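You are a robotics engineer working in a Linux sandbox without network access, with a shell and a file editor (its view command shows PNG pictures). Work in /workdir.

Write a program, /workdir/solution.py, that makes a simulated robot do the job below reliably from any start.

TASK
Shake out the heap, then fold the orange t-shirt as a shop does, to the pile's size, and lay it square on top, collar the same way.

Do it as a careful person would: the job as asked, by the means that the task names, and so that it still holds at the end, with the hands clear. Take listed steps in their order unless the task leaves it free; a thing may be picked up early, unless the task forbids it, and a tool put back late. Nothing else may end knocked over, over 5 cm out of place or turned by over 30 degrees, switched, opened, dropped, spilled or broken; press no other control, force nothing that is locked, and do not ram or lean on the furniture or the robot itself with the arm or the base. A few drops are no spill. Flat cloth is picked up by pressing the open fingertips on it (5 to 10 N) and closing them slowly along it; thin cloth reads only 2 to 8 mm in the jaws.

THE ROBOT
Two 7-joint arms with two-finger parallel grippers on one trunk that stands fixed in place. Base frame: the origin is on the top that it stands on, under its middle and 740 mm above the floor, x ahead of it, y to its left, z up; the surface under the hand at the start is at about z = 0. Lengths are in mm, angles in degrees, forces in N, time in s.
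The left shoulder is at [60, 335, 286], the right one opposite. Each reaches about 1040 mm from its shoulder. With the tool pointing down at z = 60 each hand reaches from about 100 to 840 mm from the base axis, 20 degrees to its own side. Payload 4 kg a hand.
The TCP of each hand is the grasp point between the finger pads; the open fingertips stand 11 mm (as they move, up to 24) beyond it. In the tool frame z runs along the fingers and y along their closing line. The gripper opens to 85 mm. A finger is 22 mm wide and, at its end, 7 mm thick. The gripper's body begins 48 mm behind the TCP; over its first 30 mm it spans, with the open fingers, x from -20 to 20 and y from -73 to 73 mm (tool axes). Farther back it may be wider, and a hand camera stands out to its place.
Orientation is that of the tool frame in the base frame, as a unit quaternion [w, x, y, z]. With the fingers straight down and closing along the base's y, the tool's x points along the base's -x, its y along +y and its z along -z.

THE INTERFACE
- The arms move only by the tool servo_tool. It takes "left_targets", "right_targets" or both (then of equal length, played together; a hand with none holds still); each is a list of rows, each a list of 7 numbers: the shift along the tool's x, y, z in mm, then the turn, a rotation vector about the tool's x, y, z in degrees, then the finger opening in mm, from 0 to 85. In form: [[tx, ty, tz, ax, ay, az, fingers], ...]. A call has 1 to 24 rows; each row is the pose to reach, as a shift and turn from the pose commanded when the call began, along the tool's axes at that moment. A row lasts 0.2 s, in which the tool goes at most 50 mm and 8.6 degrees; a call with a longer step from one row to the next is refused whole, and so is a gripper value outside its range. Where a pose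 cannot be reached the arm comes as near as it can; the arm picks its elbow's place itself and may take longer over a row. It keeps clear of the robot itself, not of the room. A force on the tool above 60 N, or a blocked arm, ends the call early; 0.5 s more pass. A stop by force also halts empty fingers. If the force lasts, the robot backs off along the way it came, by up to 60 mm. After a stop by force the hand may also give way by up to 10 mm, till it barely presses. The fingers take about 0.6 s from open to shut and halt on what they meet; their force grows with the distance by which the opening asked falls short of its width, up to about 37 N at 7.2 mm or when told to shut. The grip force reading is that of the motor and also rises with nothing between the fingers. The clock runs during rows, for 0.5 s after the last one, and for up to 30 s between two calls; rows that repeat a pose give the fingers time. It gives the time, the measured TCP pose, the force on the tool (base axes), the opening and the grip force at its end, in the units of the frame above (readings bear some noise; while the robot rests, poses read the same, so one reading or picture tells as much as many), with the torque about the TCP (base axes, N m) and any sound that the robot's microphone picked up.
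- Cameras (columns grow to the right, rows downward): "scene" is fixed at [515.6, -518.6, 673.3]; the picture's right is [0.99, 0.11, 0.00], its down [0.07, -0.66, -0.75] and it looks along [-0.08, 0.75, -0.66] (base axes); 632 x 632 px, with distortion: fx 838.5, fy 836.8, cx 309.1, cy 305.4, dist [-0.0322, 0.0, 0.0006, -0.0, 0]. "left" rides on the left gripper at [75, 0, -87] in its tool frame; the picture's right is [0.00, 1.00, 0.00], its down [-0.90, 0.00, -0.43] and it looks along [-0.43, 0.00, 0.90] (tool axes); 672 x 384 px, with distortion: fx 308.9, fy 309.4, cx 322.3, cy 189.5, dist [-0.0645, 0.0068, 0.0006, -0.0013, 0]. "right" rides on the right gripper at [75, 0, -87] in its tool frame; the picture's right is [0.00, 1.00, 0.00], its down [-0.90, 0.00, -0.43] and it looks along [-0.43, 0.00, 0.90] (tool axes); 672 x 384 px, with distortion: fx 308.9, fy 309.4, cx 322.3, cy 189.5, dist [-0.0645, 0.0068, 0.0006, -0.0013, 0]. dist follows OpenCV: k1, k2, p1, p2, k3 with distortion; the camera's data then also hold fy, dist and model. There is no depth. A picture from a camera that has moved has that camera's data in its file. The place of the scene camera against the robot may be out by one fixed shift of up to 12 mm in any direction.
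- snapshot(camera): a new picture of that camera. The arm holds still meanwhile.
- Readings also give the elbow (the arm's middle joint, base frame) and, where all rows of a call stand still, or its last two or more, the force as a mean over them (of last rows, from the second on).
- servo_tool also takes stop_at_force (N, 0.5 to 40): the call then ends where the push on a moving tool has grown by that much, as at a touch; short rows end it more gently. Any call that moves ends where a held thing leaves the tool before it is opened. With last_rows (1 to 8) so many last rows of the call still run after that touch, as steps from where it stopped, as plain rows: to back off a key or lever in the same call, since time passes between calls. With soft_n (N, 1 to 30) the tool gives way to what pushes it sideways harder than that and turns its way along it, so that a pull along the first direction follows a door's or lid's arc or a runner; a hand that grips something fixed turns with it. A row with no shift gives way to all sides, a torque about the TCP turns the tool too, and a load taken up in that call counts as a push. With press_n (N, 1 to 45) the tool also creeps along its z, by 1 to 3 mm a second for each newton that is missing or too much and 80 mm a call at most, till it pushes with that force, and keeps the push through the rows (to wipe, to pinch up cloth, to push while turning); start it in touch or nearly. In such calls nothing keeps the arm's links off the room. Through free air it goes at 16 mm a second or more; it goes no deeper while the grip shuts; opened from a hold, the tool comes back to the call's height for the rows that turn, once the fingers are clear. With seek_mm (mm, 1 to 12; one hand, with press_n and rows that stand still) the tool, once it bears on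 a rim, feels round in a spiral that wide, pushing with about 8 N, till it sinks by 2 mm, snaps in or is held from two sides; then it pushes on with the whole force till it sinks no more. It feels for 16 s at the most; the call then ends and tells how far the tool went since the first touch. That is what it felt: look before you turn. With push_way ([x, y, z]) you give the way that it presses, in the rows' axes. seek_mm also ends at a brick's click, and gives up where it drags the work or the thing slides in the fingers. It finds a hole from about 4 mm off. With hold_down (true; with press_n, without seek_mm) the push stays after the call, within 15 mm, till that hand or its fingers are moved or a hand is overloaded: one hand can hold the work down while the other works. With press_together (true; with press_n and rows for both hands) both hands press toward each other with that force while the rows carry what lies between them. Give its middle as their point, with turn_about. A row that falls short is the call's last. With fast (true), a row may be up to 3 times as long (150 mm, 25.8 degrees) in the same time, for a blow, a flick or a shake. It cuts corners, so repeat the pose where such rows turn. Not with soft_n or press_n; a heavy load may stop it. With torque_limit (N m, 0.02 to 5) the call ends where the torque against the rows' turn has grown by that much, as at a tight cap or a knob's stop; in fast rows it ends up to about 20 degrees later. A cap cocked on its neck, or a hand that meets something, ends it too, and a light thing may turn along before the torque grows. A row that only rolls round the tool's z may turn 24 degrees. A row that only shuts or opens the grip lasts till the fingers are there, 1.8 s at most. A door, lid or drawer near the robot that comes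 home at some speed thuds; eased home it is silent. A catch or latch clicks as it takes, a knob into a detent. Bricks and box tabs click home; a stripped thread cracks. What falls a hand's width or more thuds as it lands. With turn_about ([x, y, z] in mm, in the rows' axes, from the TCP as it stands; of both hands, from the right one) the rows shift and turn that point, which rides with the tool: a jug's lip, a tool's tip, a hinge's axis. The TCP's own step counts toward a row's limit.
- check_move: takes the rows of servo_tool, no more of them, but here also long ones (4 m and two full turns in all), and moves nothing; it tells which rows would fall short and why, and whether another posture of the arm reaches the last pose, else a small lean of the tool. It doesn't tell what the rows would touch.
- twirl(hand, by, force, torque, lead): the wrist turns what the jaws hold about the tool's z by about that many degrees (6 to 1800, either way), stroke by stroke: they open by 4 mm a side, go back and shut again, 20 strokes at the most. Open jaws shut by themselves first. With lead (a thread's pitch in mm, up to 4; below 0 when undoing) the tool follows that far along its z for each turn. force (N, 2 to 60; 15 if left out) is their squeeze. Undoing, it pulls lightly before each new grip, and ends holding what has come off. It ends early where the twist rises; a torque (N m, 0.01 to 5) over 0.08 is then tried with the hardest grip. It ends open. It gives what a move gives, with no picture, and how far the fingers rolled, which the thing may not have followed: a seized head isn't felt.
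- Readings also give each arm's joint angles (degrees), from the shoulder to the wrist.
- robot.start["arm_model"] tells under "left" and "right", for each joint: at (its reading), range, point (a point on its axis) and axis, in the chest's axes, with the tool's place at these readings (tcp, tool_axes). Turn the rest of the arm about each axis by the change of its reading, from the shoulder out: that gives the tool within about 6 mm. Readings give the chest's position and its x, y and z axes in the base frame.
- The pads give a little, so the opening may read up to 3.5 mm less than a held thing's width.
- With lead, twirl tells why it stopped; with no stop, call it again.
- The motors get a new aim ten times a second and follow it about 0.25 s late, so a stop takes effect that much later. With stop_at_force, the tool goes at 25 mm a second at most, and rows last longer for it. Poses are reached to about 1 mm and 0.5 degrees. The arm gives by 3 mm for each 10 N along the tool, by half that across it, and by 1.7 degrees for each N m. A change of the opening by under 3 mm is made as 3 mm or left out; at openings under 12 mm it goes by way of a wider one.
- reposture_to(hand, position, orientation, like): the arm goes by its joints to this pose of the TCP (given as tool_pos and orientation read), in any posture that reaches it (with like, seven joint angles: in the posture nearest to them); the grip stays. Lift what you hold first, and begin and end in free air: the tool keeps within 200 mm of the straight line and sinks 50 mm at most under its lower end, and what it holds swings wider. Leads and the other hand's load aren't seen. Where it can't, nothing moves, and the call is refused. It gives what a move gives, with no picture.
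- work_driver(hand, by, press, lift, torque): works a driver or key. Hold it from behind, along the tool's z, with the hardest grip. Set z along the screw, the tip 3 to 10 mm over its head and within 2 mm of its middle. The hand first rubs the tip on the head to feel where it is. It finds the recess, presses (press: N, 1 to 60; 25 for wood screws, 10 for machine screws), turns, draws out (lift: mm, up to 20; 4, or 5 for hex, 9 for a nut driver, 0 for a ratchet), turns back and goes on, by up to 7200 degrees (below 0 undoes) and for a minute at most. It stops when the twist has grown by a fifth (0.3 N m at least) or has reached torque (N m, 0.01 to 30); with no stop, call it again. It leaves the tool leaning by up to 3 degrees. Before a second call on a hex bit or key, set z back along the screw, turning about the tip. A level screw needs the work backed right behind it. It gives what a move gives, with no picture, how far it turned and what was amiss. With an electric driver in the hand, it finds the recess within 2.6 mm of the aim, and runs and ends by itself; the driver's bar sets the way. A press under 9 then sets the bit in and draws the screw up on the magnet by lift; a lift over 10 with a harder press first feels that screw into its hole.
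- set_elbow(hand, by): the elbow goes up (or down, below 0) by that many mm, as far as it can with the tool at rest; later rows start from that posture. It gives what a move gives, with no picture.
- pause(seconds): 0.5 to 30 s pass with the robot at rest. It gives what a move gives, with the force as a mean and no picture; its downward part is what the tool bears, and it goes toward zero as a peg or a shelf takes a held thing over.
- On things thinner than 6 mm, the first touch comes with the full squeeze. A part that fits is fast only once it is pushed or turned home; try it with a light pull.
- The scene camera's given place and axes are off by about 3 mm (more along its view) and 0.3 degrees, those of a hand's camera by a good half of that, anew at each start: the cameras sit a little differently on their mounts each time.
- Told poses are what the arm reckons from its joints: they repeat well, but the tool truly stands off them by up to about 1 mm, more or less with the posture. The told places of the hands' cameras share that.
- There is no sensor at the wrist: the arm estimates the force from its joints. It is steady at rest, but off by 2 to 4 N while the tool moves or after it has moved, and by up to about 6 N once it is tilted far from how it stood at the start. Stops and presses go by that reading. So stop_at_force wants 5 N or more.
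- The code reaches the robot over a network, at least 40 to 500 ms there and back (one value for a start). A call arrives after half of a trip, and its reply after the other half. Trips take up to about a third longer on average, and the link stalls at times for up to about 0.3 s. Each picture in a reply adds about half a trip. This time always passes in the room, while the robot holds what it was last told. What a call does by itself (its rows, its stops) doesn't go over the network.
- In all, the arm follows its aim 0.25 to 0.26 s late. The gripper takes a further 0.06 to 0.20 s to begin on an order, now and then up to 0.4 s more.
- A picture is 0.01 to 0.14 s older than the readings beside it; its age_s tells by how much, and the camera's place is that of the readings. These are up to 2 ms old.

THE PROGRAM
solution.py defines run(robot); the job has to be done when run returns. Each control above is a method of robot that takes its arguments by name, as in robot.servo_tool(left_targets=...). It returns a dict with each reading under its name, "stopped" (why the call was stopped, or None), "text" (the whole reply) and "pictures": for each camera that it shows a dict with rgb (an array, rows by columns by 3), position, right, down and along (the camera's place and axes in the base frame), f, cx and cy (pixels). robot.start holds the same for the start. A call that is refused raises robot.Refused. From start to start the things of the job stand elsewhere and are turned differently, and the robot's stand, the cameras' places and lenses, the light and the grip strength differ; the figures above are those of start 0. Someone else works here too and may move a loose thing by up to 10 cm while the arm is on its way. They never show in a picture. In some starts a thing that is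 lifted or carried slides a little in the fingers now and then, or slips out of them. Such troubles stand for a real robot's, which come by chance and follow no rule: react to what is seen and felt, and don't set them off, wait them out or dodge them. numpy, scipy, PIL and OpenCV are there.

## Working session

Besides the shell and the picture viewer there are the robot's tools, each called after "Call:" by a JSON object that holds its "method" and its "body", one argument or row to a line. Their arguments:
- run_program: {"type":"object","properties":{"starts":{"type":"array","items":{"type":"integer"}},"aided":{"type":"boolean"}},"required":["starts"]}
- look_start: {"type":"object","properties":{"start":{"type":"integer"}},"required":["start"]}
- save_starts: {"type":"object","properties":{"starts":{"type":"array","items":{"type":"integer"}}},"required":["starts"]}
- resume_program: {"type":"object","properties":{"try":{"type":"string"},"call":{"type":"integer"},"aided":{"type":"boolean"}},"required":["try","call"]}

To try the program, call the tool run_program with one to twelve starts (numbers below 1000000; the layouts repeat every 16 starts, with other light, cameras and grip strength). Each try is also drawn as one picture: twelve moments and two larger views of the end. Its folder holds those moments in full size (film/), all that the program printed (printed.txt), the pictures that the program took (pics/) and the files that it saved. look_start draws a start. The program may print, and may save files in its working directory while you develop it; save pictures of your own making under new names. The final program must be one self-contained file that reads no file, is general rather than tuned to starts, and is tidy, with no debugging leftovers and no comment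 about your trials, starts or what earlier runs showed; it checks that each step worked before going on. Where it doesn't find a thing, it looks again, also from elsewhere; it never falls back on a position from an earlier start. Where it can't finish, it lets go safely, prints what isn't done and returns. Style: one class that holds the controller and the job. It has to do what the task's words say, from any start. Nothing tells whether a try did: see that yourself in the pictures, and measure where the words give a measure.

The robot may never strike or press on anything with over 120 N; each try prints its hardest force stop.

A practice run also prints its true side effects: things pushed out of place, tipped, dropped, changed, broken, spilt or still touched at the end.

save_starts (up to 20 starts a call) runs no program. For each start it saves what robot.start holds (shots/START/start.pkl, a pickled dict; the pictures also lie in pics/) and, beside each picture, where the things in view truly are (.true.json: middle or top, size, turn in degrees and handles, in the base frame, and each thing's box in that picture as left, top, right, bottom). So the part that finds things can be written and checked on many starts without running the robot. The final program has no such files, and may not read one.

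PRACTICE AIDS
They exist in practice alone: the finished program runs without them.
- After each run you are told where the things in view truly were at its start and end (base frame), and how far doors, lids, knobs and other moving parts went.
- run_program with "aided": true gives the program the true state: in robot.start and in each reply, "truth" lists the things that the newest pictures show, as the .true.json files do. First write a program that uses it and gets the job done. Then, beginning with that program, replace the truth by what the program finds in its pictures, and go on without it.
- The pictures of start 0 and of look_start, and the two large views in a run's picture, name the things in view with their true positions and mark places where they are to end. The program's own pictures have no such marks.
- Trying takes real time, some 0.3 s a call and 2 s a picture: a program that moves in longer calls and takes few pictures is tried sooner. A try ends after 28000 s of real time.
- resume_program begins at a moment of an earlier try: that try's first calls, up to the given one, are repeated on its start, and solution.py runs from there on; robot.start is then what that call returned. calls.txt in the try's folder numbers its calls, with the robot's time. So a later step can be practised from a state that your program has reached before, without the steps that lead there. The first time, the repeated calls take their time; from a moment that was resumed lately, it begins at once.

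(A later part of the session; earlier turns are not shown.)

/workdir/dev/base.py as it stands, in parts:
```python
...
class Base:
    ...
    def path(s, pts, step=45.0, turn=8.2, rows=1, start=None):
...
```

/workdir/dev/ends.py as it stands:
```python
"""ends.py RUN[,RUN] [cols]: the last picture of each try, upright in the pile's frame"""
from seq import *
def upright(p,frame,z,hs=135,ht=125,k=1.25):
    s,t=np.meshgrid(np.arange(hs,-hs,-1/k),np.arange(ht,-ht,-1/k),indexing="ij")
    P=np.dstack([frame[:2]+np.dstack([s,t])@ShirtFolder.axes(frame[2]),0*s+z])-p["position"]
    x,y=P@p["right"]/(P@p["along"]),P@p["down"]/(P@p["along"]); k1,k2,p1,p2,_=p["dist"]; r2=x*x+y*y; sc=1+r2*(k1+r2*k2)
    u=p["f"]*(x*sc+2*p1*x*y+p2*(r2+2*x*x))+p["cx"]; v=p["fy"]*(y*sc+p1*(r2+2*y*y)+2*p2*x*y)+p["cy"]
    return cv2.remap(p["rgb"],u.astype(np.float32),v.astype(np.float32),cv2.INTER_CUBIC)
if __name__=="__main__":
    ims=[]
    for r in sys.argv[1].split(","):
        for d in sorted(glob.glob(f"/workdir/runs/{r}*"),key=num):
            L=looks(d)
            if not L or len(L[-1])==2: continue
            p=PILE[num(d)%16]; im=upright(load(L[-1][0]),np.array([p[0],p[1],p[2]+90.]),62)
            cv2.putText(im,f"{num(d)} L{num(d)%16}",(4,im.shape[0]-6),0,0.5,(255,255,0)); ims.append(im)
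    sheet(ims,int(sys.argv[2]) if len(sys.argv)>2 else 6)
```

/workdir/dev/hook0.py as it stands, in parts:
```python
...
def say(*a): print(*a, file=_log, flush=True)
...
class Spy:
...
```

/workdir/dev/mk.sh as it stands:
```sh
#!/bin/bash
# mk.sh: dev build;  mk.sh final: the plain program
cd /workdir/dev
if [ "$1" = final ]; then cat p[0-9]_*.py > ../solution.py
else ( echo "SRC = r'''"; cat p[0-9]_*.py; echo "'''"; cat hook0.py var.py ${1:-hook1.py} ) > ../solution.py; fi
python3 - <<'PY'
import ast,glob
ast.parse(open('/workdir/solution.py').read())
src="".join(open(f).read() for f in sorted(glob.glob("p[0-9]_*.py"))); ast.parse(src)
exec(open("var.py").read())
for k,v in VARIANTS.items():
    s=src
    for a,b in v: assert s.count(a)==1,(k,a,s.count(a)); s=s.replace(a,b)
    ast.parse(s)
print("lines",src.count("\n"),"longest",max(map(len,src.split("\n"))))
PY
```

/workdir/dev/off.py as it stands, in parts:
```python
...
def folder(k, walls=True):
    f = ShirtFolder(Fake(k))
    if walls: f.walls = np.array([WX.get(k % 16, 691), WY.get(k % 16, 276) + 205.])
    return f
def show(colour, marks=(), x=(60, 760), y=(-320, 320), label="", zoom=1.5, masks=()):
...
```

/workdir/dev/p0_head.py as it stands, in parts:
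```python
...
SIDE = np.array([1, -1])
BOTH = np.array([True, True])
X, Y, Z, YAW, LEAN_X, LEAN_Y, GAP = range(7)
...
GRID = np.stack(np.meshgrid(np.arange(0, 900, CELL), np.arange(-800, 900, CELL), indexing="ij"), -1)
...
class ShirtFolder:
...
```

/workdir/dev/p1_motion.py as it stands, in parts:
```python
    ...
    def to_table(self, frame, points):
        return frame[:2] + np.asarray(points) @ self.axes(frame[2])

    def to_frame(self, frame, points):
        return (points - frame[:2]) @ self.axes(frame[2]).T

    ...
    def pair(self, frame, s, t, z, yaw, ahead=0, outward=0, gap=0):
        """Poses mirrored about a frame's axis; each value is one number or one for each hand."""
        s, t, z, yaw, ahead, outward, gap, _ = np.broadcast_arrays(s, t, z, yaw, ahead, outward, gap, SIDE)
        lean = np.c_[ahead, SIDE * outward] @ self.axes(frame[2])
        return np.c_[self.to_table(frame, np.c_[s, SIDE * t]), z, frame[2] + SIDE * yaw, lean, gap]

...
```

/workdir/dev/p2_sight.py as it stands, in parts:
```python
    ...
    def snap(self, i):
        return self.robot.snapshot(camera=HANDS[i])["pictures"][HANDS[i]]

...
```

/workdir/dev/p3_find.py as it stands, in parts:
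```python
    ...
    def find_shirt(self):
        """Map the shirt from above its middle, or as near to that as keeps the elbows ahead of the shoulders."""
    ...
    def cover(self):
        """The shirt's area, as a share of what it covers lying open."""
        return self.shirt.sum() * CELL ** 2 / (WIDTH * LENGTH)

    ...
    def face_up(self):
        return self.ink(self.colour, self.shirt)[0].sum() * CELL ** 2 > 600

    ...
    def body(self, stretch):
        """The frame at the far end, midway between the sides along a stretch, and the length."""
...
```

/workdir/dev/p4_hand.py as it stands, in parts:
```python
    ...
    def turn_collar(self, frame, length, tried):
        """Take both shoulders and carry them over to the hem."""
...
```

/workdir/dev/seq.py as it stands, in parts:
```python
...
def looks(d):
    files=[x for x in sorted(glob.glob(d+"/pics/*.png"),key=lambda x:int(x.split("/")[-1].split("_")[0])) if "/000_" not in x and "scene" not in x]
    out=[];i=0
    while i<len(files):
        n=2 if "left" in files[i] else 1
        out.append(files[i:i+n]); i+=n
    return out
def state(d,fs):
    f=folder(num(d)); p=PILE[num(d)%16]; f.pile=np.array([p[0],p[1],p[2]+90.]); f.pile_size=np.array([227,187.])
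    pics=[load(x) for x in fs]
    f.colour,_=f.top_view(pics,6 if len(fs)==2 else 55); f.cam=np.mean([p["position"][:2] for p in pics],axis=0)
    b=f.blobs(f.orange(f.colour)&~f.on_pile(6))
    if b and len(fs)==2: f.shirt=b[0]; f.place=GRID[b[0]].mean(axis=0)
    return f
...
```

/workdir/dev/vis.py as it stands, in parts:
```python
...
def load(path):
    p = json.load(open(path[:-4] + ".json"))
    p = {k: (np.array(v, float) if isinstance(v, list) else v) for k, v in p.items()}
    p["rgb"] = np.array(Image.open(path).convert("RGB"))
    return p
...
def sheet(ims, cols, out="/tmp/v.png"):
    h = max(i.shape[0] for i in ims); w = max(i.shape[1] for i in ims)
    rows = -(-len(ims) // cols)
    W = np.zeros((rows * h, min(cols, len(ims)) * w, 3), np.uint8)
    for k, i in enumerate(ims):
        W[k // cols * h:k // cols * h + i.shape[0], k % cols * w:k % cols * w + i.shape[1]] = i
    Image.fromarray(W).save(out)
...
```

View /tmp/v.png

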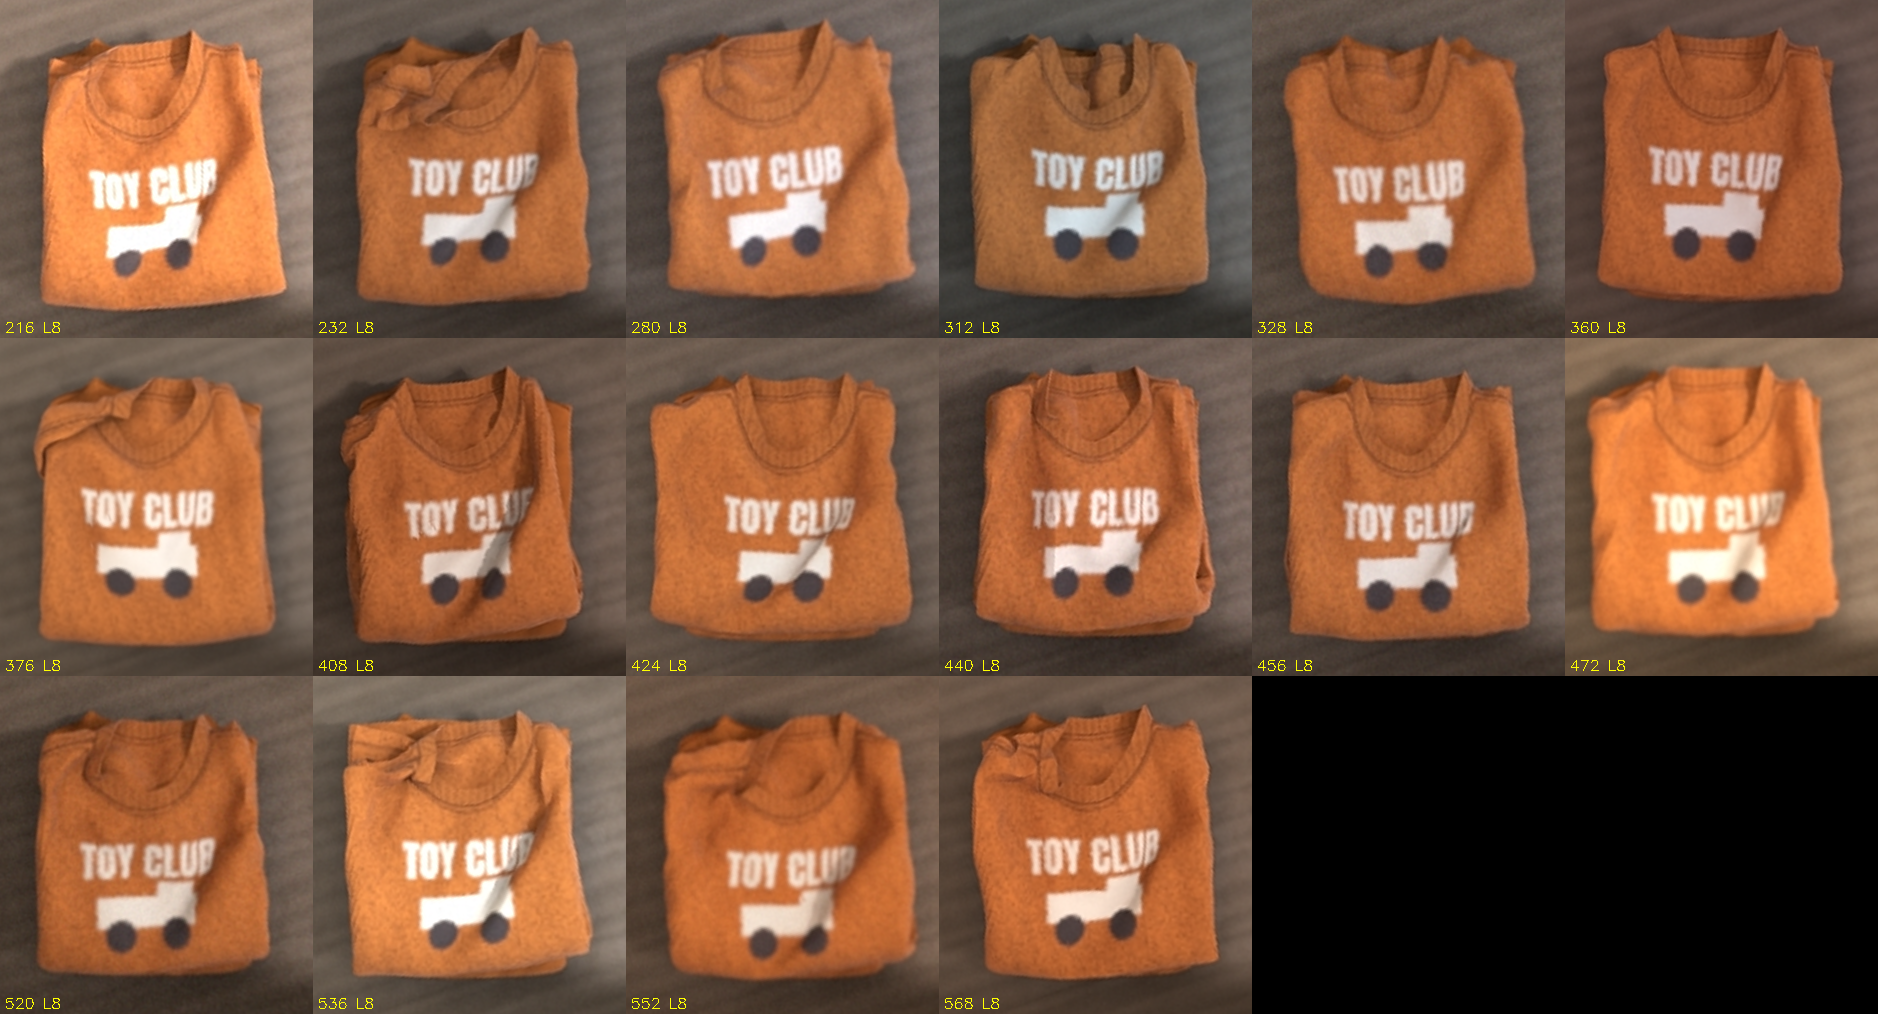

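```bash
cd /workdir/dev; cat > t_turn.py <<'E'
from seq import *
np.set_printoptions(precision=0,suppress=True,linewidth=200)
for d in sys.argv[1:]:
    d=glob.glob(f"/workdir/runs/{d}")[0]
    L=looks(d); S=[state(d,fs) for fs in L[-6:]]
    f=[f for f,fs in zip(S,L[-6:]) if len(fs)==2 and f.shirt.any() and not f.face_up()][-1]
    fr,ln=f.body(350); print(d,fr,ln)
    f.pose=f.pair(np.array([420,fr[1],0]),0,150,450,90,outward=-10,gap=85)
    def play(path,**k):
        print("--")
        for p in (path if not k.get("fast") else path[-1:]): print(p[0],p[1])
        f.pose=path[-1]
    f.play=play; f.holding=lambda *a: BOTH
    f.turn_collar(fr,ln,0)
E
python t_turn.py 033_start648 033_start647
```

```text
/workdir/runs/033_start648 [565. 220.  -3.] 424.8640075295804
--
[179. 301.  71.  50. -20. -27.  35.] [166. 166.  69. -48.  -8.  17.  35.]
--
[179. 301.  46.  50. -20. -27.  35.] [166. 166.  43. -48.  -8.  17.  35.]
[179. 301.  20.  50. -20. -27.  35.] [166. 166.  18. -48.  -8.  17.  35.]
[179. 301.  12.  50. -21. -27.  35.] [166. 166.  10. -48.  -8.  17.  35.]
[179. 301.   8.  50. -21. -27.  35.] [166. 166.   6. -48.  -8.  17.  35.]
[179. 301.   6.  50. -21. -27.  35.] [166. 166.   4. -48.  -8.  17.  35.]
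--
[179. 301.   3.  50. -21. -27.  35.] [166. 166.   1. -48.  -8.  17.  35.]
[181. 299.   3.  49. -20. -27.  30.] [168. 168.   1. -48.  -8.  18.  30.]
[183. 297.   3.  49. -20. -28.  24.] [170. 170.   1. -48.  -7.  19.  24.]
[185. 295.   3.  49. -19. -29.  18.] [172. 172.   1. -48.  -6.  20.  18.]
[187. 292.   3.  51. -17. -32.  13.] [174. 174.   1. -48.  -4.  21.  13.]
[191. 288.   4.  50. -17. -32.   0.] [179. 178.   2. -48.  -4.  21.   0.]
[191. 288.   4.  50. -17. -32.   0.] [179. 178.   2. -48.  -4.  21.   0.]
--
[191. 288.  16.  50. -17. -32.   0.] [179. 178.  14. -48.  -4.  21.   0.]
--
[193. 288.  18.  49. -19. -27.   0.] [180. 178.  18. -50.  -7.  20.   0.]
[194. 288.  21.  49. -20. -22.   0.] [182. 178.  21. -52. -10.  19.   0.]
[195. 288.  24.  49. -21. -16.   0.] [183. 178.  25. -54. -13.  17.   0.]
[202. 288.  34.  52. -19. -18.   0.] [190. 177.  35. -57. -13.  18.   0.]
[208. 288.  44.  55. -17. -19.   0.] [196. 177.  45. -60. -13.  20.   0.]
[218. 288.  53.  59. -16. -20.   0.] [207. 176.  55. -64. -13.  21.   0.]
[228. 287.  62.  62. -15. -21.   0.] [217. 175.  64. -67. -13.  22.   0.]
[255. 287.  77.  68. -15. -24.   0.] [245. 174.  80. -73. -13.  25.   0.]
[287. 286.  89.  75. -15. -26.   0.] [279. 172.  93. -80. -13.  27.   0.]
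[323. 284.  98.  81. -15. -27.   0.] [316. 170. 101. -86. -13.  29.   0.]
[360. 283. 102.  87. -15. -27.   0.] [355. 168. 105. -93. -13.  29.   0.]
[398. 282. 102.  94. -15. -27.   0.] [395. 165. 105. -99. -13.  29.   0.]
[434. 281.  97. 100. -14. -27.   0.] [ 432.  163.  101. -105.  -13.   29.    0.]
[450. 280.  93. 104. -11. -27.   0.] [ 449.  162.   96. -109.  -10.   29.    0.]
[466. 280.  89. 107.  -8. -27.   0.] [ 465.  161.   92. -112.   -8.   29.    0.]
[479. 280.  83. 110.  -6. -27.   0.] [ 479.  161.   86. -115.   -6.   29.    0.]
[493. 279.  78. 113.  -3. -27.   0.] [ 493.  160.   80. -118.   -3.   29.    0.]
[503. 279.  71. 116.   0. -27.   0.] [ 504.  159.   73. -121.    2.   29.    0.]
[513. 279.  64. 120.   4. -27.   0.] [ 514.  158.   65. -125.    7.   29.    0.]
[519. 279.  56. 123.   8. -27.   0.] [ 521.  158.   57. -128.   11.   29.    0.]
[525. 279.  48. 126.  12. -27.   0.] [ 527.  157.   49. -131.   15.   29.    0.]
[528. 279.  39. 129.  14. -27.   0.] [ 530.  157.   40. -134.   17.   29.    0.]
[530. 279.  31. 132.  16. -27.   0.] [ 532.  157.   31. -138.   19.   29.    0.]
--
[539. 288.  32. 132.  20. -27.  26.] [ 541.  147.   32. -138.   22.   29.   26.]
[539. 288.  33. 132.  20. -27.  26.] [ 541.  147.   33. -138.   22.   29.   26.]
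[543. 291.  34. 132.  21. -27.  26.] [ 544.  143.   34. -138.   23.   29.   26.]
[548. 296.  35. 132.  23. -27.  26.] [ 549.  139.   35. -138.   25.   29.   26.]
[553. 300.  37. 132.  25. -27.  26.] [ 553.  134.   37. -138.   27.   29.   26.]
[553. 300.  56. 132.  25. -27.  26.] [ 553.  134.   56. -138.   27.   29.   26.]
[553. 300.  96. 132.  25. -27.  26.] [ 553.  134.   96. -138.   27.   29.   26.]
/workdir/runs/033_start647 [642. 198.   3.] 438.7800138337503
--
[232. 246.  70.  48. -15. -24.  35.] [242. 113.  69. -42. -10.  16.  35.]
--
[232. 246.  44.  48. -15. -24.  35.] [242. 113.  43. -42. -10.  16.  35.]
[232. 246.  19.  48. -15. -24.  35.] [242. 113.  18. -42. -10.  16.  35.]
[232. 246.  11.  48. -15. -24.  35.] [242. 113.  10. -42. -10.  16.  35.]
[232. 246.   7.  48. -15. -24.  35.] [242. 113.   6. -42. -10.  16.  35.]
[232. 246.   5.  48. -15. -24.  35.] [242. 113.   4. -42. -10.  16.  35.]
--
[232. 246.   2.  48. -15. -24.  35.] [242. 113.   1. -42. -10.  16.  35.]
[234. 244.   2.  48. -14. -26.  30.] [244. 115.   1. -42.  -9.  17.  30.]
[236. 242.   2.  48. -14. -26.  24.] [246. 117.   1. -42.  -9.  18.  24.]
[238. 240.   2.  48. -13. -28.  18.] [247. 119.   1. -42.  -8.  19.  18.]
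[240. 238.   2.  48. -12. -31.  13.] [249. 121.   1. -42.  -6.  21.  13.]
[245. 234.   3.  48. -12. -30.   0.] [254. 126.   2. -42.  -6.  21.   0.]
[245. 234.   3.  48. -12. -30.   0.] [254. 126.   2. -42.  -6.  21.   0.]
--
[245. 234.  15.  48. -12. -30.   0.] [254. 126.  14. -42.  -6.  21.   0.]
--
[247. 234.  19.  50. -12. -26.   0.] [255. 126.  18. -44.  -9.  19.   0.]
[248. 234.  23.  52. -13. -21.   0.] [257. 126.  22. -46. -12.  18.   0.]
[250. 234.  26.  54. -13. -17.   0.] [258. 126.  26. -49. -15.  16.   0.]
[264. 236.  49.  61. -13. -20.   0.] [272. 126.  48. -55. -15.  18.   0.]
[287. 237.  69.  67. -13. -22.   0.] [295. 127.  68. -61. -15.  21.   0.]
[317. 239.  86.  74. -13. -25.   0.] [325. 128.  85. -68. -15.  24.   0.]
[354. 241.  99.  80. -13. -28.   0.] [360. 129.  98. -74. -15.  26.   0.]
[394. 244. 109.  86. -13. -29.   0.] [400. 131. 107. -81. -15.  27.   0.]
[437. 246. 113.  93. -13. -29.   0.] [442. 132. 111. -87. -15.  27.   0.]
[479. 249. 113.  99. -13. -29.   0.] [484. 134. 111. -94. -15.  27.   0.]
[520. 251. 107. 106. -13. -29.   0.] [ 524.  136.  106. -100.  -15.   27.    0.]
[556. 254.  98. 112. -13. -29.   0.] [ 560.  137.   97. -106.  -15.   27.    0.]
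[587. 256.  85. 119. -13. -29.   0.] [ 590.  138.   84. -113.  -13.   27.    0.]
[598. 256.  77. 122. -11. -29.   0.] [ 601.  138.   76. -116.  -11.   27.    0.]
[609. 257.  69. 125.  -9. -29.   0.] [ 612.  139.   68. -119.   -9.   27.    0.]
[616. 258.  60. 128.  -8. -29.   0.] [ 619.  139.   59. -122.   -8.   27.    0.]
[623. 258.  50. 131.  -7. -29.   0.] [ 626.  139.   50. -126.   -6.   27.    0.]
[626. 259.  41. 135.  -5. -29.   0.] [ 629.  139.   41. -129.   -5.   27.    0.]
[628. 259.  31. 138.  -3. -29.   0.] [ 631.  139.   31. -132.   -4.   27.    0.]
--
[637. 269.  32. 138.   1. -29.  26.] [ 641.  130.   32. -132.    0.   27.   26.]
[637. 269.  33. 138.   1. -29.  26.] [ 641.  130.   33. -132.    0.   27.   26.]
[641. 273.  34. 138.   2. -29.  26.] [ 645.  127.   34. -132.    2.   27.   26.]
[645. 277.  35. 138.   4. -29.  26.] [ 649.  122.   35. -132.    4.   27.   26.]
[649. 282.  37. 138.   6. -29.  26.] [ 654.  118.   37. -132.    6.   27.   26.]
[649. 282.  56. 138.   6. -29.  26.] [ 654.  118.   56. -132.    6.   27.   26.]
[649. 282.  96. 138.   6. -29.  26.] [ 654.  118.   96. -132.    6.   27.   26.]
```

```bash
cd /workdir/dev; cat > t_sh.py <<'E'
from ends import *
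ims=[]
for r in sys.argv[1:]:
    d=glob.glob(f"/workdir/runs/*start{r}")[-1]
    L=looks(d)[-9:]; S=[state(d,fs) for fs in L]
    ok=[(f,fs) for f,fs in zip(S,L) if len(fs)==2 and f.shirt.any()]
    op=[x for x in ok if x[0].cover()>0.9][-1]; st=[x for x in ok if not x[0].face_up()][-1]; pk=ok[-1]
    fr,ln=st[0].body(350); f=st[0]
    c=np.array([*f.to_table(fr,[-ln+75,0]),fr[2]])
    row=[upright(load(op[1][0]),c,6,90,235,1.15),upright(load(st[1][0]),c,8,90,100,1.15),upright(load(pk[1][0]),np.array([*f.to_table(fr,[-55,0]),fr[2]]),20,90,105,1.15)]
    im=np.hstack(row); cv2.putText(im,f"{r}",(4,im.shape[0]-6),0,0.5,(255,255,0)); ims.append(im)
sheet(ims,2)
E
python t_sh.py 648 360 232 424 376 456 536 472 552 440 568 328 520 280
```

```text
(no output)
```

View /tmp/v.png

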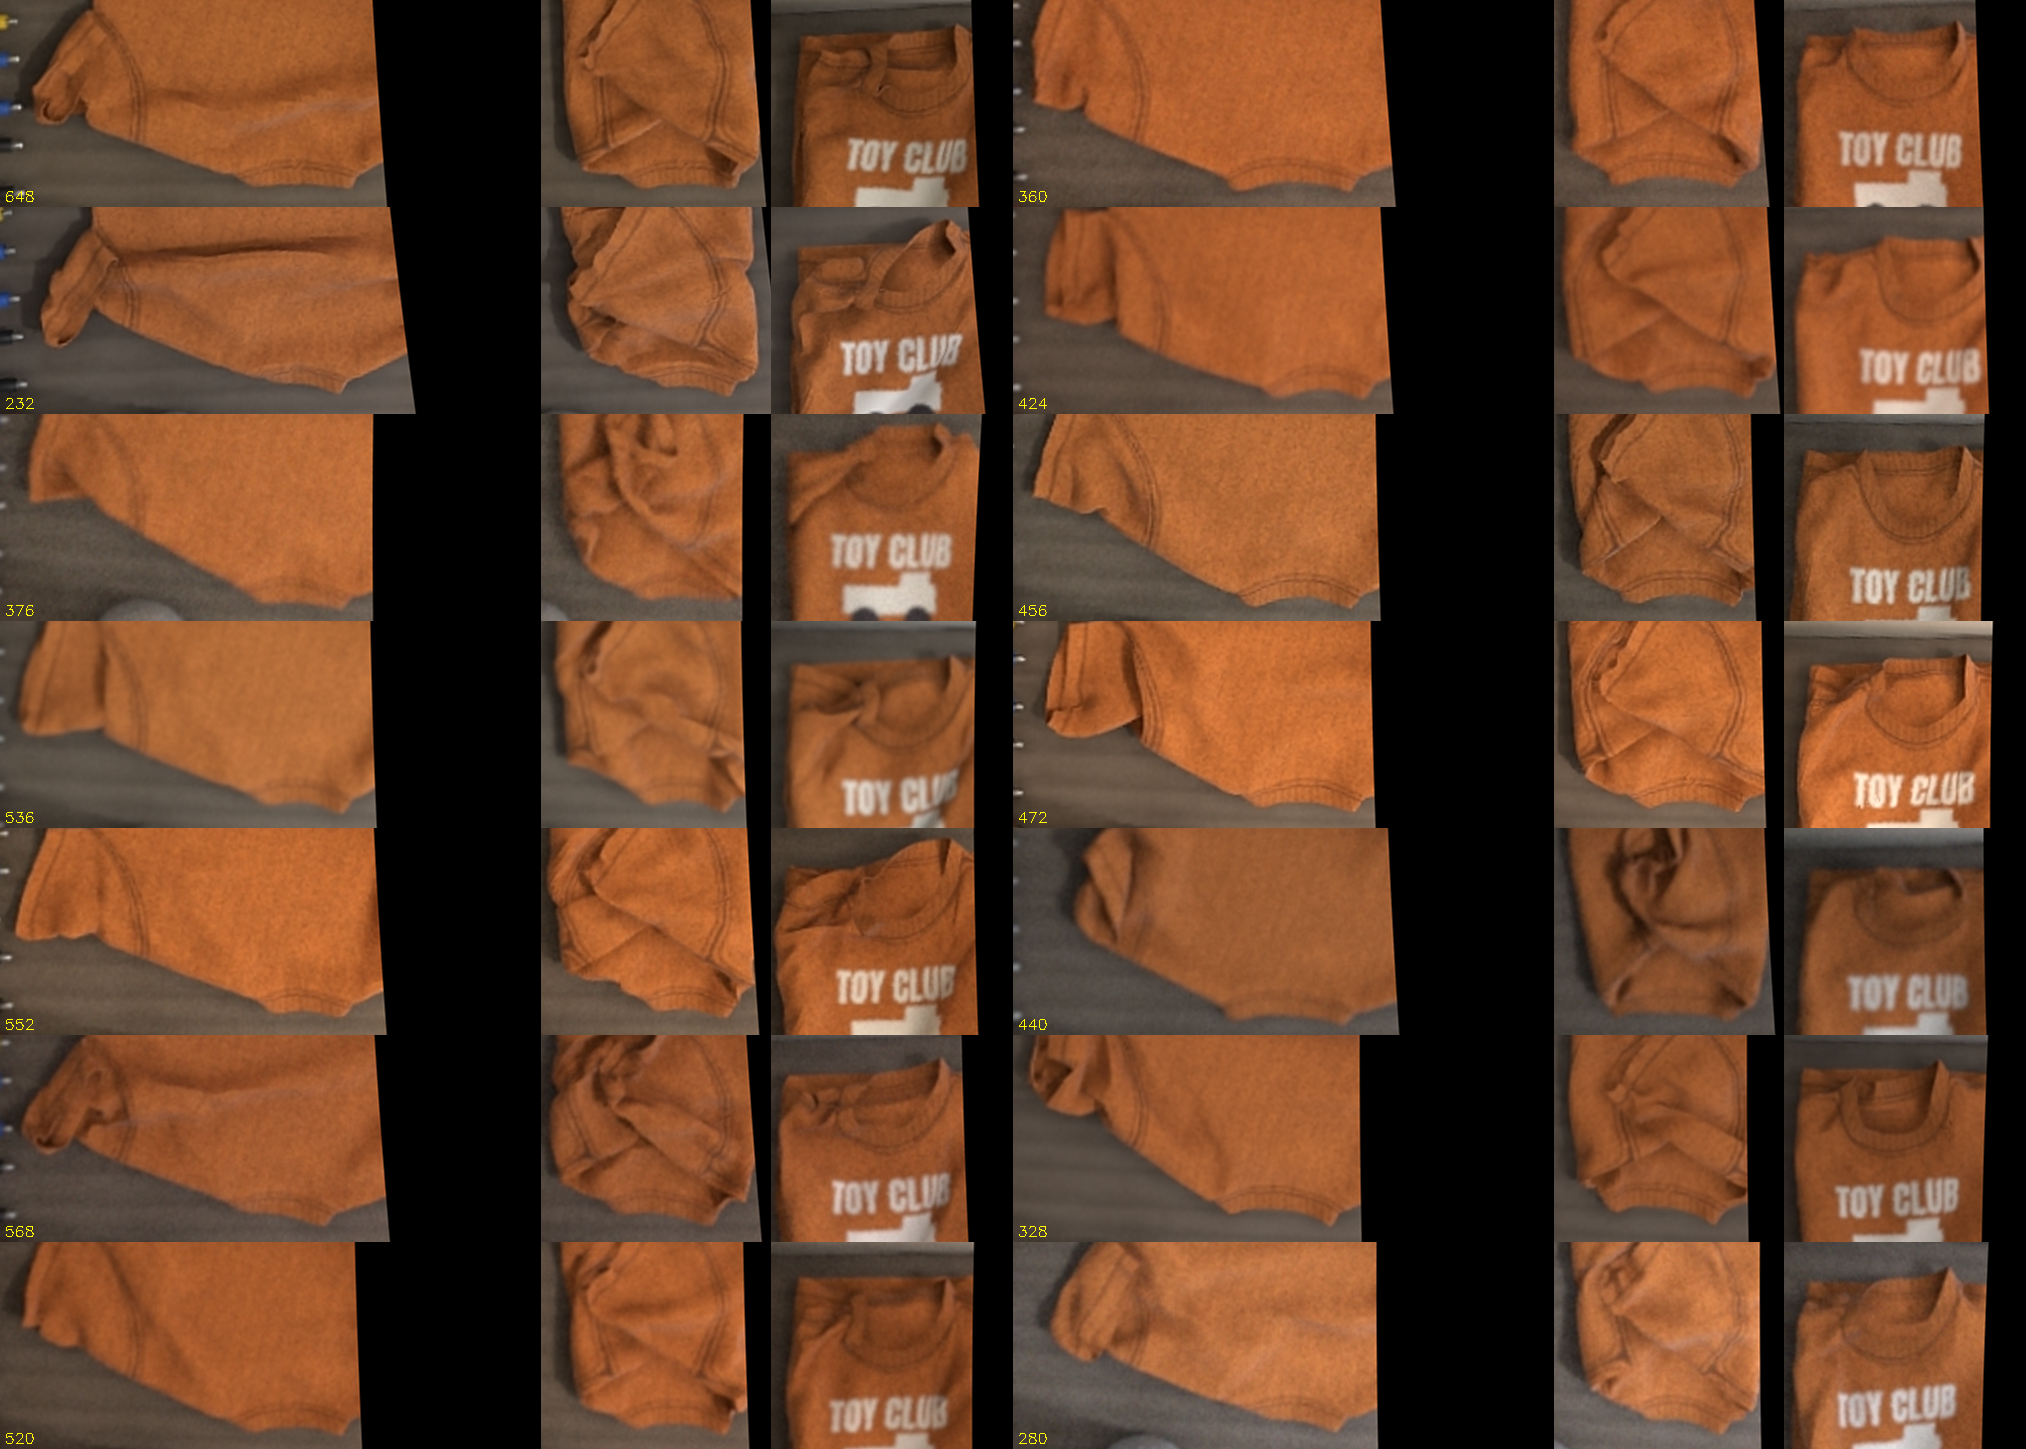

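```bash
cd /workdir/dev; cat > hook_t.py <<'E'
for _old, _new in VARIANTS.get(0, []):
    assert SRC.count(_old) == 1, _old
    SRC = SRC.replace(_old, _new)
exec(compile(SRC, "sol", "exec"))
def run(robot):
    np.set_printoptions(precision=1, suppress=True, legacy="1.25")
    say(VARIANTS.get(0))
    f = ShirtFolder(Spy(robot))
    f.walls = np.array([593., 690]); f.pile = np.array([311, -150, -20.]); f.pile_size = np.array([226., 187]); f.pile_top = 38
    f.lane = np.array([553, 213., 0]); f.place = np.array([350., 215])
    try:
        f.find_shirt(); frame, length = f.body(350); say("strip", frame, length)
        play = f.play
        def filmed(path, **k):
            if f.pose[0, GAP] > 0 or len(path) < 3: return play(path, **k)
            cuts = [len(path) // 3, len(path) * 2 // 3] if path[-1, 0, GAP] == 0 else [2, 5]
            for part in np.split(path, cuts):
                play(part, **k); f.snap(0); f.snap(1)
        if FILM: f.play = filmed
        f.turn_collar(frame, length, 0)
        f.play = play
        f.find_shirt()
    except Exception: say(traceback.format_exc()[-600:])
E
cat > var.py <<'E'
FILM = True
VARIANTS = {}
E
bash mk.sh hook_t.py
```

```text
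lines 844 longest 115
```

Call:
{"method": "resume_program", "body": {
  "try": "033_start648",
  "call": 73,
  "aided": true
}}

```text
start 648: the program ran to its end; ended at 183 s after 30 calls; force stops 0; side effects: none; picture: runs/034_start648/film.png
truly, at the start (base frame, mm): orange t-shirt middle [470.0, 251.0, 32.0], its own corners (two of the hem, then the upper outer ends) [[393.0, 229.0, 1.0], [463.0, 253.0, 1.0], [540.0, 165.0, 1.0], [399.0, 314.0, 1.0]], the middle of its top edge [557.0, 247.0, 5.0], 20% lying open; yellow plug middle [336.0, 476.0, 6.0], turned -179.0 degrees; yellow plug middle [294.0, 476.0, 6.0], turned -1.0 degrees; yellow lead middle [315.0, 558.0, 3.0]; blue plug middle [261.0, 476.0, 6.0], turned -179.0 degrees; folded orange t-shirt middle [310.0, -152.0, 31.0], turned -110.0 degrees; folded orange t-shirt middle [319.0, -149.0, 10.0], turned -113.0 degrees; blue plug middle [219.0, 476.0, 6.0], turned -1.0 degrees; blue lead middle [240.0, 558.0, 3.0]
truly, at the end (base frame, mm): orange t-shirt middle [456.0, 219.0, 15.0], its own corners (two of the hem, then the upper outer ends) [[542.0, 243.0, 11.0], [551.0, 198.0, 4.0], [439.0, 253.0, 10.0], [478.0, 171.0, 21.0]], the middle of its top edge [558.0, 202.0, 8.0], 26% lying open
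```

```bash
cd /workdir/dev; grep -v snap ../runs/034_start648/log.txt | cut -c1-250; cat > filmv.py <<'E'
import sys,glob
from PIL import Image, ImageDraw
d=glob.glob(f"/workdir/runs/{sys.argv[1]}*")[0]
fs=[x for x in sorted(glob.glob(d+"/pics/*.png"),key=lambda x:int(x.split("/")[-1].split("_")[0])) if "scene" not in x]
print([f.split("/")[-1] for f in fs])
fs=fs[-14:]
W=Image.new("RGB",(4*480,4*384))
for k,f in enumerate(fs):
    im=Image.open(f).convert("RGB").crop((90,0,570,384)); ImageDraw.Draw(im).text((4,4),f.split("/")[-1],fill="yellow"); W.paste(im,(k%4*480,k//4*384))
W.save("/tmp/v.png")
E
python filmv.py 034
```

```text
None
#1 [1s t=154.8] servo find_shirt/look/hover n=3 | 419,367,462 F-1,1,-1 w85.2 E121,346,702 J-10,8,6,70,-11,104,103 | 420,64,460 F1,1,1 w85.2 E243,-222,649 J32,31,-28,40,8,103,37 
   truth {'centre': [338, 228, 10], 'corners': [[140, 167, 2], [564, 140, 11], [565, 300, 5], [159, 300, 13]], 'top_z': 40, 'own_corners': [[537, 242, 13], [543, 199, 8], [250, 292, 20], [234, 183, 11]], 'lies_open': 0.48, 'neck': [138, 220, 2]}
strip [564.5 220.5  -2.4] 424.5175843725548
#4 [8s t=158.3] servo turn_collar/pinch/filmed n=6 | 187,310,91 F0,-1,1 w35.2 E216,461,654 J-38,29,-14,141,-14,42,168 | 168,159,92 F0,0,1 w34.8 E245,-144,615 J47,39,-33,108,15,25,49 
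#5 [19s t=160.0] servo turn_collar/pinch/filmed n=5 | 188,309,28 F-2,-2,8 w35.2 E270,543,582 J-44,46,-23,141,0,27,153 | 168,159,28 F1,1,2 w34.8 E255,-102,581 J51,46,-27,110,18,15,47 
#6 [42s t=162.4] servo turn_collar/pinch/filmed n=7 | 198,298,29 F-3,0,6 w4.0 E247,585,563 J-53,49,-30,141,4,25,152 | 179,169,28 F-2,0,3 w4.8 E228,-94,591 J56,44,-20,113,20,6,45 
#7 [50s t=163.2] servo turn_collar/pinch/filmed n=1 | 198,298,38 F0,-2,0 w4.0 E237,580,574 J-53,47,-32,141,3,27,152 | 179,169,38 F1,2,-1 w4.8 E227,-101,597 J55,43,-21,113,20,8,45 
#8 [73s t=165.9] servo turn_collar/filmed n=7 | 235,294,86 F0,0,-1 w4.0 E211,466,655 J-40,29,-31,138,-6,35,134 | 222,166,88 F1,0,-1 w4.4 E308,-174,588 J33,45,-39,105,8,24,46 
   truth {'centre': [343, 226, 15], 'corners': [[198, 178, 63], [564, 140, 11], [565, 300, 5], [216, 303, 34]], 'top_z': 87, 'own_corners': [[537, 242, 13], [543, 198, 8], [252, 286, 22], [241, 179, 15]], 'lies_open': 0.43, 'neck': [181, 222, 72]}
#11 [96s t=168.4] servo turn_collar/filmed n=8 | 472,290,113 F-2,-1,0 w4.0 E297,445,614 J-25,39,-18,101,-17,56,94 | 470,150,113 F0,-1,-1 w4.4 E377,-231,545 J18,52,-33,79,-3,42,33 
   truth {'centre': [426, 219, 25], 'corners': [[340, 307, 16], [343, 139, 20], [564, 139, 10], [565, 300, 5]], 'top_z': 113, 'own_corners': [[537, 242, 13], [544, 198, 8], [415, 257, 13], [433, 171, 39]], 'lies_open': 0.28, 'neck': [448, 210, 103]}
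#14 [118s t=170.8] servo turn_collar/filmed n=8 | 525,288,53 F-1,-1,1 w4.0 E299,504,585 J-35,45,-29,116,-37,18,97 | 525,146,51 F1,0,0 w4.4 E333,-162,559 J33,50,-14,96,-7,2,11 
   truth {'centre': [455, 219, 16], 'corners': [[369, 310, 19], [363, 136, 15], [570, 138, 9], [570, 301, 3]], 'top_z': 51, 'own_corners': [[541, 242, 11], [551, 198, 7], [438, 253, 10], [477, 172, 20]], 'lies_open': 0.26, 'neck': [558, 199, 15]}
#17 [137s t=172.8] servo turn_collar/let_go/filmed n=2 | 534,297,54 F-1,-3,0 w25.6 E290,532,575 J-40,47,-35,118,-38,12,102 | 533,136,52 F0,1,0 w26.4 E327,-159,562 J34,49,-12,98,-7,-2,11 
   truth {'centre': [455, 219, 15], 'corners': [[369, 310, 17], [363, 136, 14], [570, 136, 8], [572, 300, 4]], 'top_z': 48, 'own_corners': [[542, 243, 11], [551, 198, 5], [439, 253, 10], [478, 171, 21]], 'lies_open': 0.26, 'neck': [557, 200, 11]}
#20 [148s t=174.2] servo turn_collar/let_go/filmed n=3 | 545,309,58 F-2,-1,0 w26.0 E276,571,555 J-47,51,-42,119,-37,4,106 | 543,123,56 F0,2,0 w26.4 E320,-154,565 J35,48,-9,103,-7,-10,11 
   truth {'centre': [456, 219, 15], 'corners': [[369, 310, 17], [363, 136, 14], [570, 136, 8], [572, 300, 4]], 'top_z': 47, 'own_corners': [[542, 243, 11], [551, 198, 4], [439, 253, 10], [478, 171, 21]], 'lies_open': 0.26, 'neck': [558, 201, 8]}
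#23 [157s t=175.4] servo turn_collar/let_go/filmed n=2 | 544,309,118 F-1,-1,-1 w26.0 E242,520,614 J-45,39,-38,118,-40,16,102 | 543,124,114 F1,2,-1 w26.4 E287,-169,602 J36,41,-7,101,-8,-2,11 
   truth {'centre': [456, 219, 15], 'corners': [[369, 310, 17], [363, 136, 14], [570, 136, 8], [572, 300, 4]], 'top_z': 47, 'own_corners': [[542, 242, 11], [551, 198, 4], [439, 253, 10], [478, 171, 21]], 'lies_open': 0.27, 'neck': [558, 202, 8]}
#26 [164s t=178.7] servo find_shirt/look/hover n=5 | 464,376,461 F0,0,0 w85.2 E160,414,686 J-37,19,-37,60,1,105,92 | 465,73,461 F1,0,0 w85.2 E253,-198,636 J36,34,-14,33,1,104,44 
#27 [167s t=181.1] repos find_shirt/look/hover/ease_arms n=0 | 465,376,461 F-1,0,0 w85.2 E167,364,691 J-15,16,-1,61,-10,106,101 | 465,73,460 F1,0,0 w85.2 E253,-198,636 J36,34,-14,33,1,104,44 
#28 [169s t=182.8] repos find_shirt/look/hover/ease_arms n=0 | 465,376,461 F-1,0,0 w85.2 E167,364,691 J-15,16,-2,61,-10,106,101 | 464,72,461 F0,0,-1 w85.2 E271,-208,629 J31,36,-30,32,12,105,39 
   truth {'centre': [456, 219, 15], 'corners': [[369, 310, 17], [363, 136, 14], [570, 136, 8], [572, 300, 4]], 'top_z': 47, 'own_corners': [[542, 243, 11], [551, 198, 4], [439, 253, 10], [478, 171, 21]], 'lies_open': 0.26, 'neck': [558, 202, 8]}
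['094_right.png', '096_left.png', '097_right.png', '104_left.png', '105_right.png', '108_left.png', '109_right.png', '111_left.png', '112_right.png', '114_left.png', '115_right.png', '117_left.png', '118_right.png', '120_left.png', '121_right.png', '126_left.png', '127_right.png']
```

View /tmp/v.png

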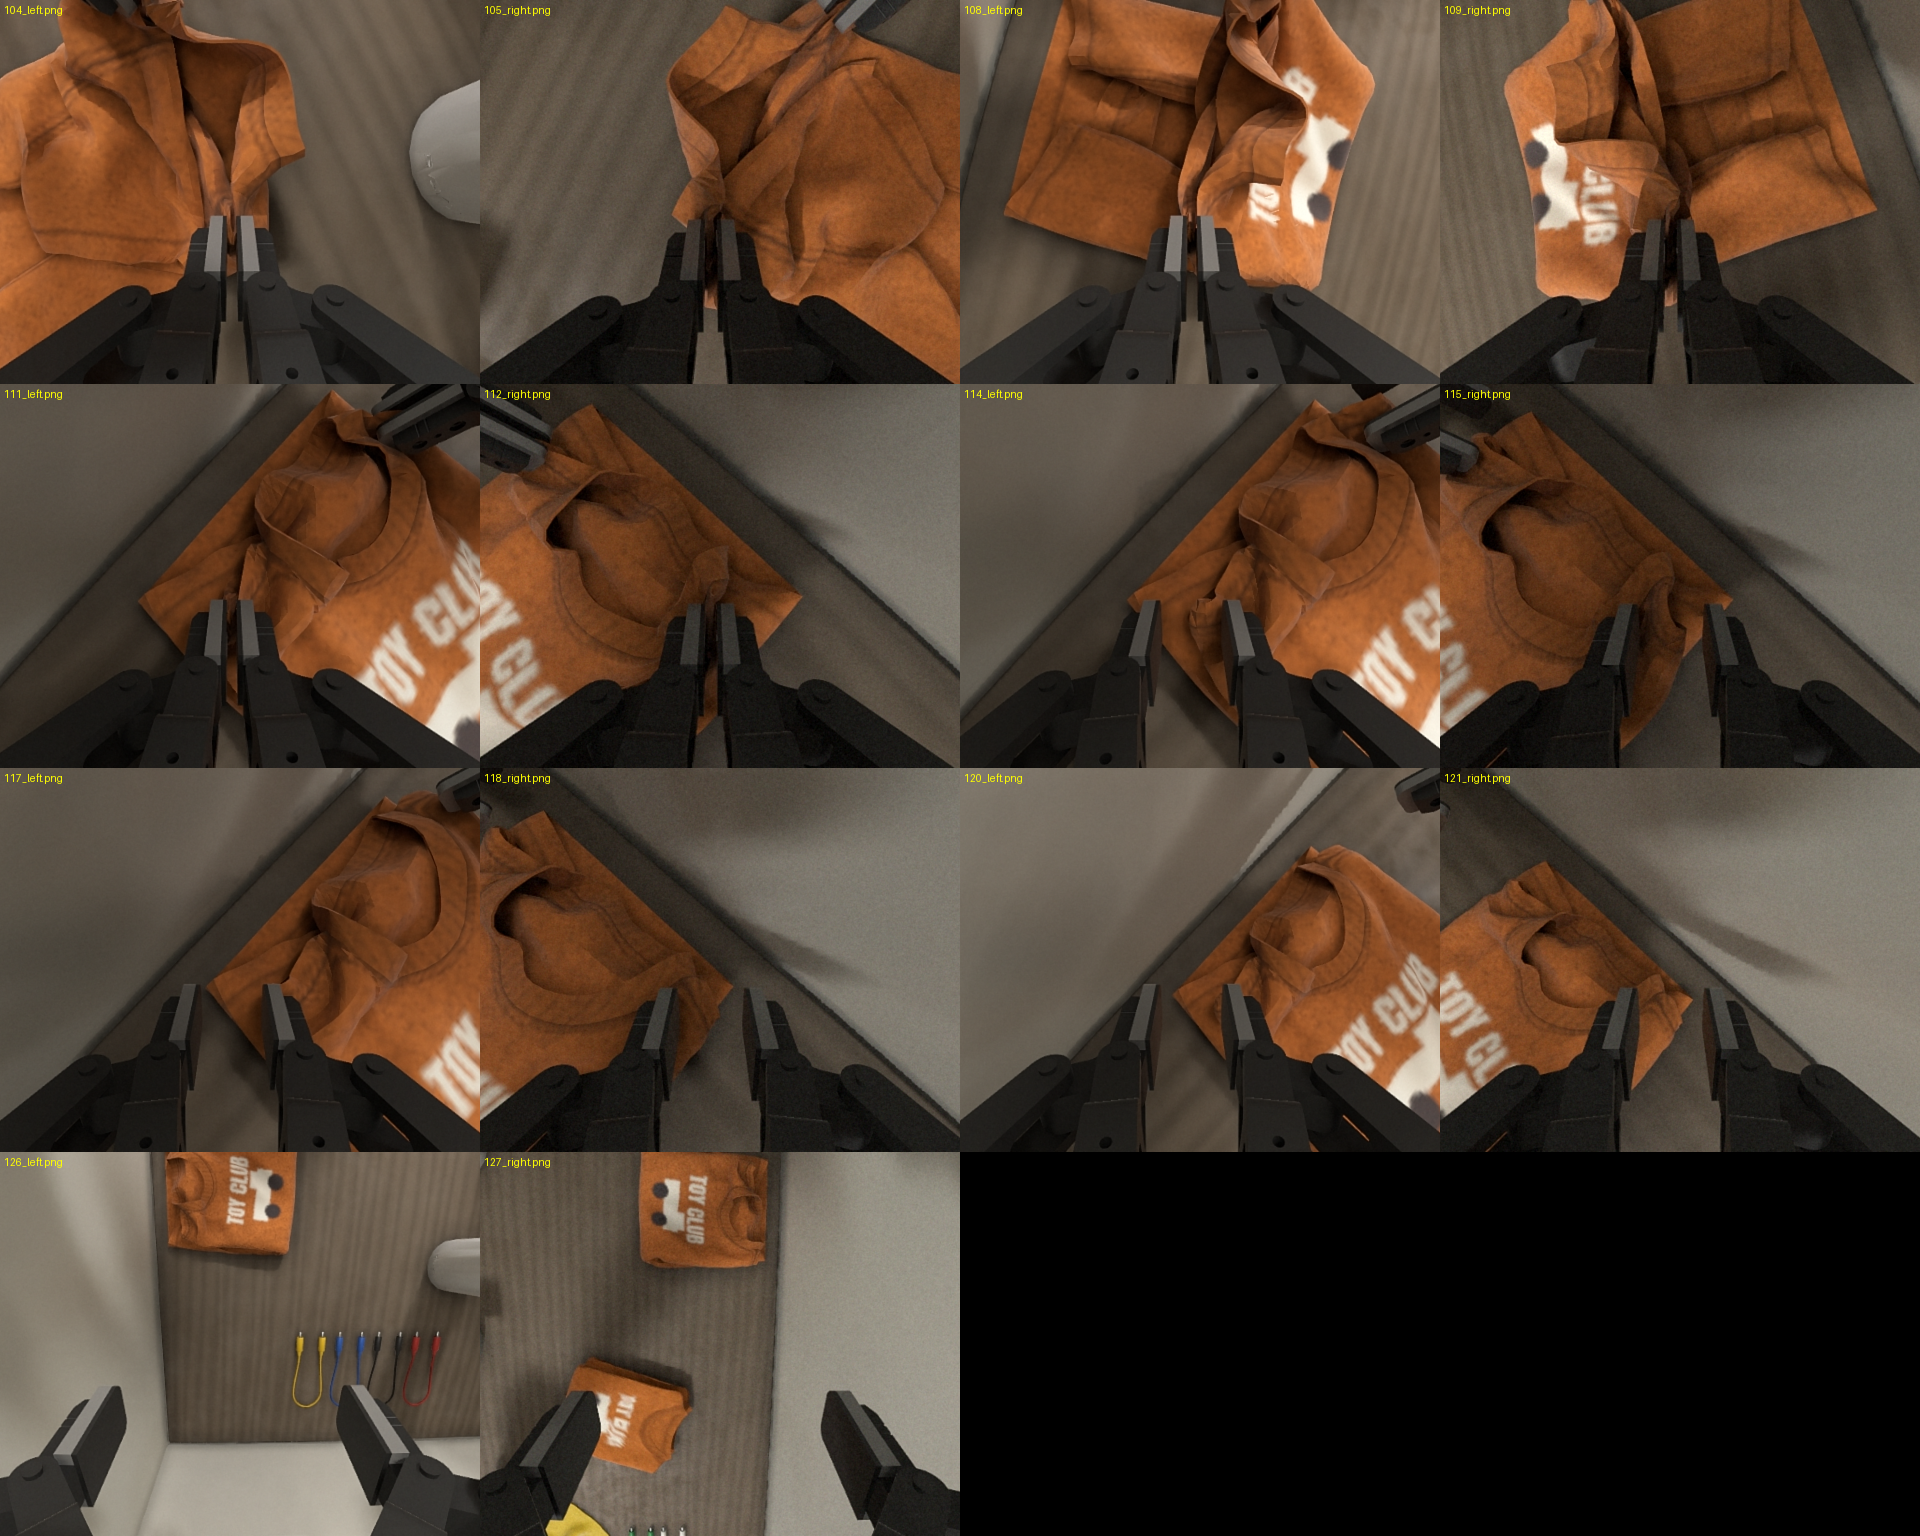

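```bash
cd /workdir/dev; cat > t_tips.py <<'E'
from ends import *
from multiprocessing import Pool
def get(d):
    try:
        L=looks(d)[-7:]
        if len(L[-1])==2: return None
        for fs in L[::-1]:
            if len(fs)==2:
                f=state(d,fs)
                if f.shirt.any() and not f.face_up(): return d,f.colour.astype(np.float16),f.shirt,f.place,L[-1][0]
    except Exception as e: print(d,e)
ds=[d for r in ("025","026","027","031","032","033") for d in sorted(glob.glob(f"/workdir/runs/{r}*"),key=num)]
with Pool(4) as p: D=[x for x in p.map(get,ds) if x]
pickle.dump(D,open("/tmp/strips.pkl","wb")); print(len(D))
E
python t_tips.py
cat > t_tips2.py <<'E'
from ends import *
D=pickle.load(open("/tmp/strips.pkl","rb")); R=[]
for d,c,m,pl,last in D:
    f=folder(num(d)); f.colour=c.astype(np.float32); f.shirt=m; f.place=pl
    fr,L=f.body(350); q=f.to_frame(fr,GRID[m]); tips=[]
    for side in SIDE:
        h=q[side*q[:,1]>12]; tips.append(h[h[:,0]<h[:,0].min()+3].mean(axis=0))
    tips=np.array(tips); across=((75-L+25)-(tips[:,0]+SIDE*tips[:,1]))/2**.5
    e=f.to_table(fr,[-L+45,0])
    a=show(f.colour,list(f.to_table(fr,tips))+[f.to_table(fr,[[75-L,25*s],[15-L,85*s]]) for s in SIDE],x=(e[0]-56,e[0]+40),y=(e[1]-100,e[1]+100),zoom=2,label=f"{num(d)} {across[0]:.0f} {across[1]:.0f}")
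    p=PILE[num(d)%16]; P=np.array([p[0],p[1],p[2]+90.]); b=upright(load(last),np.array([*f.to_table(P,[78,0]),P[2]]),62,48,100,1)
    w=min(a.shape[1],b.shape[1]); R.append((across.max(),np.vstack([a[:94,:w],b[:,:w]])))
sheet([r[1] for r in sorted(R,key=lambda r:-r[0])],10)
E
python t_tips2.py
```

```text
58
```

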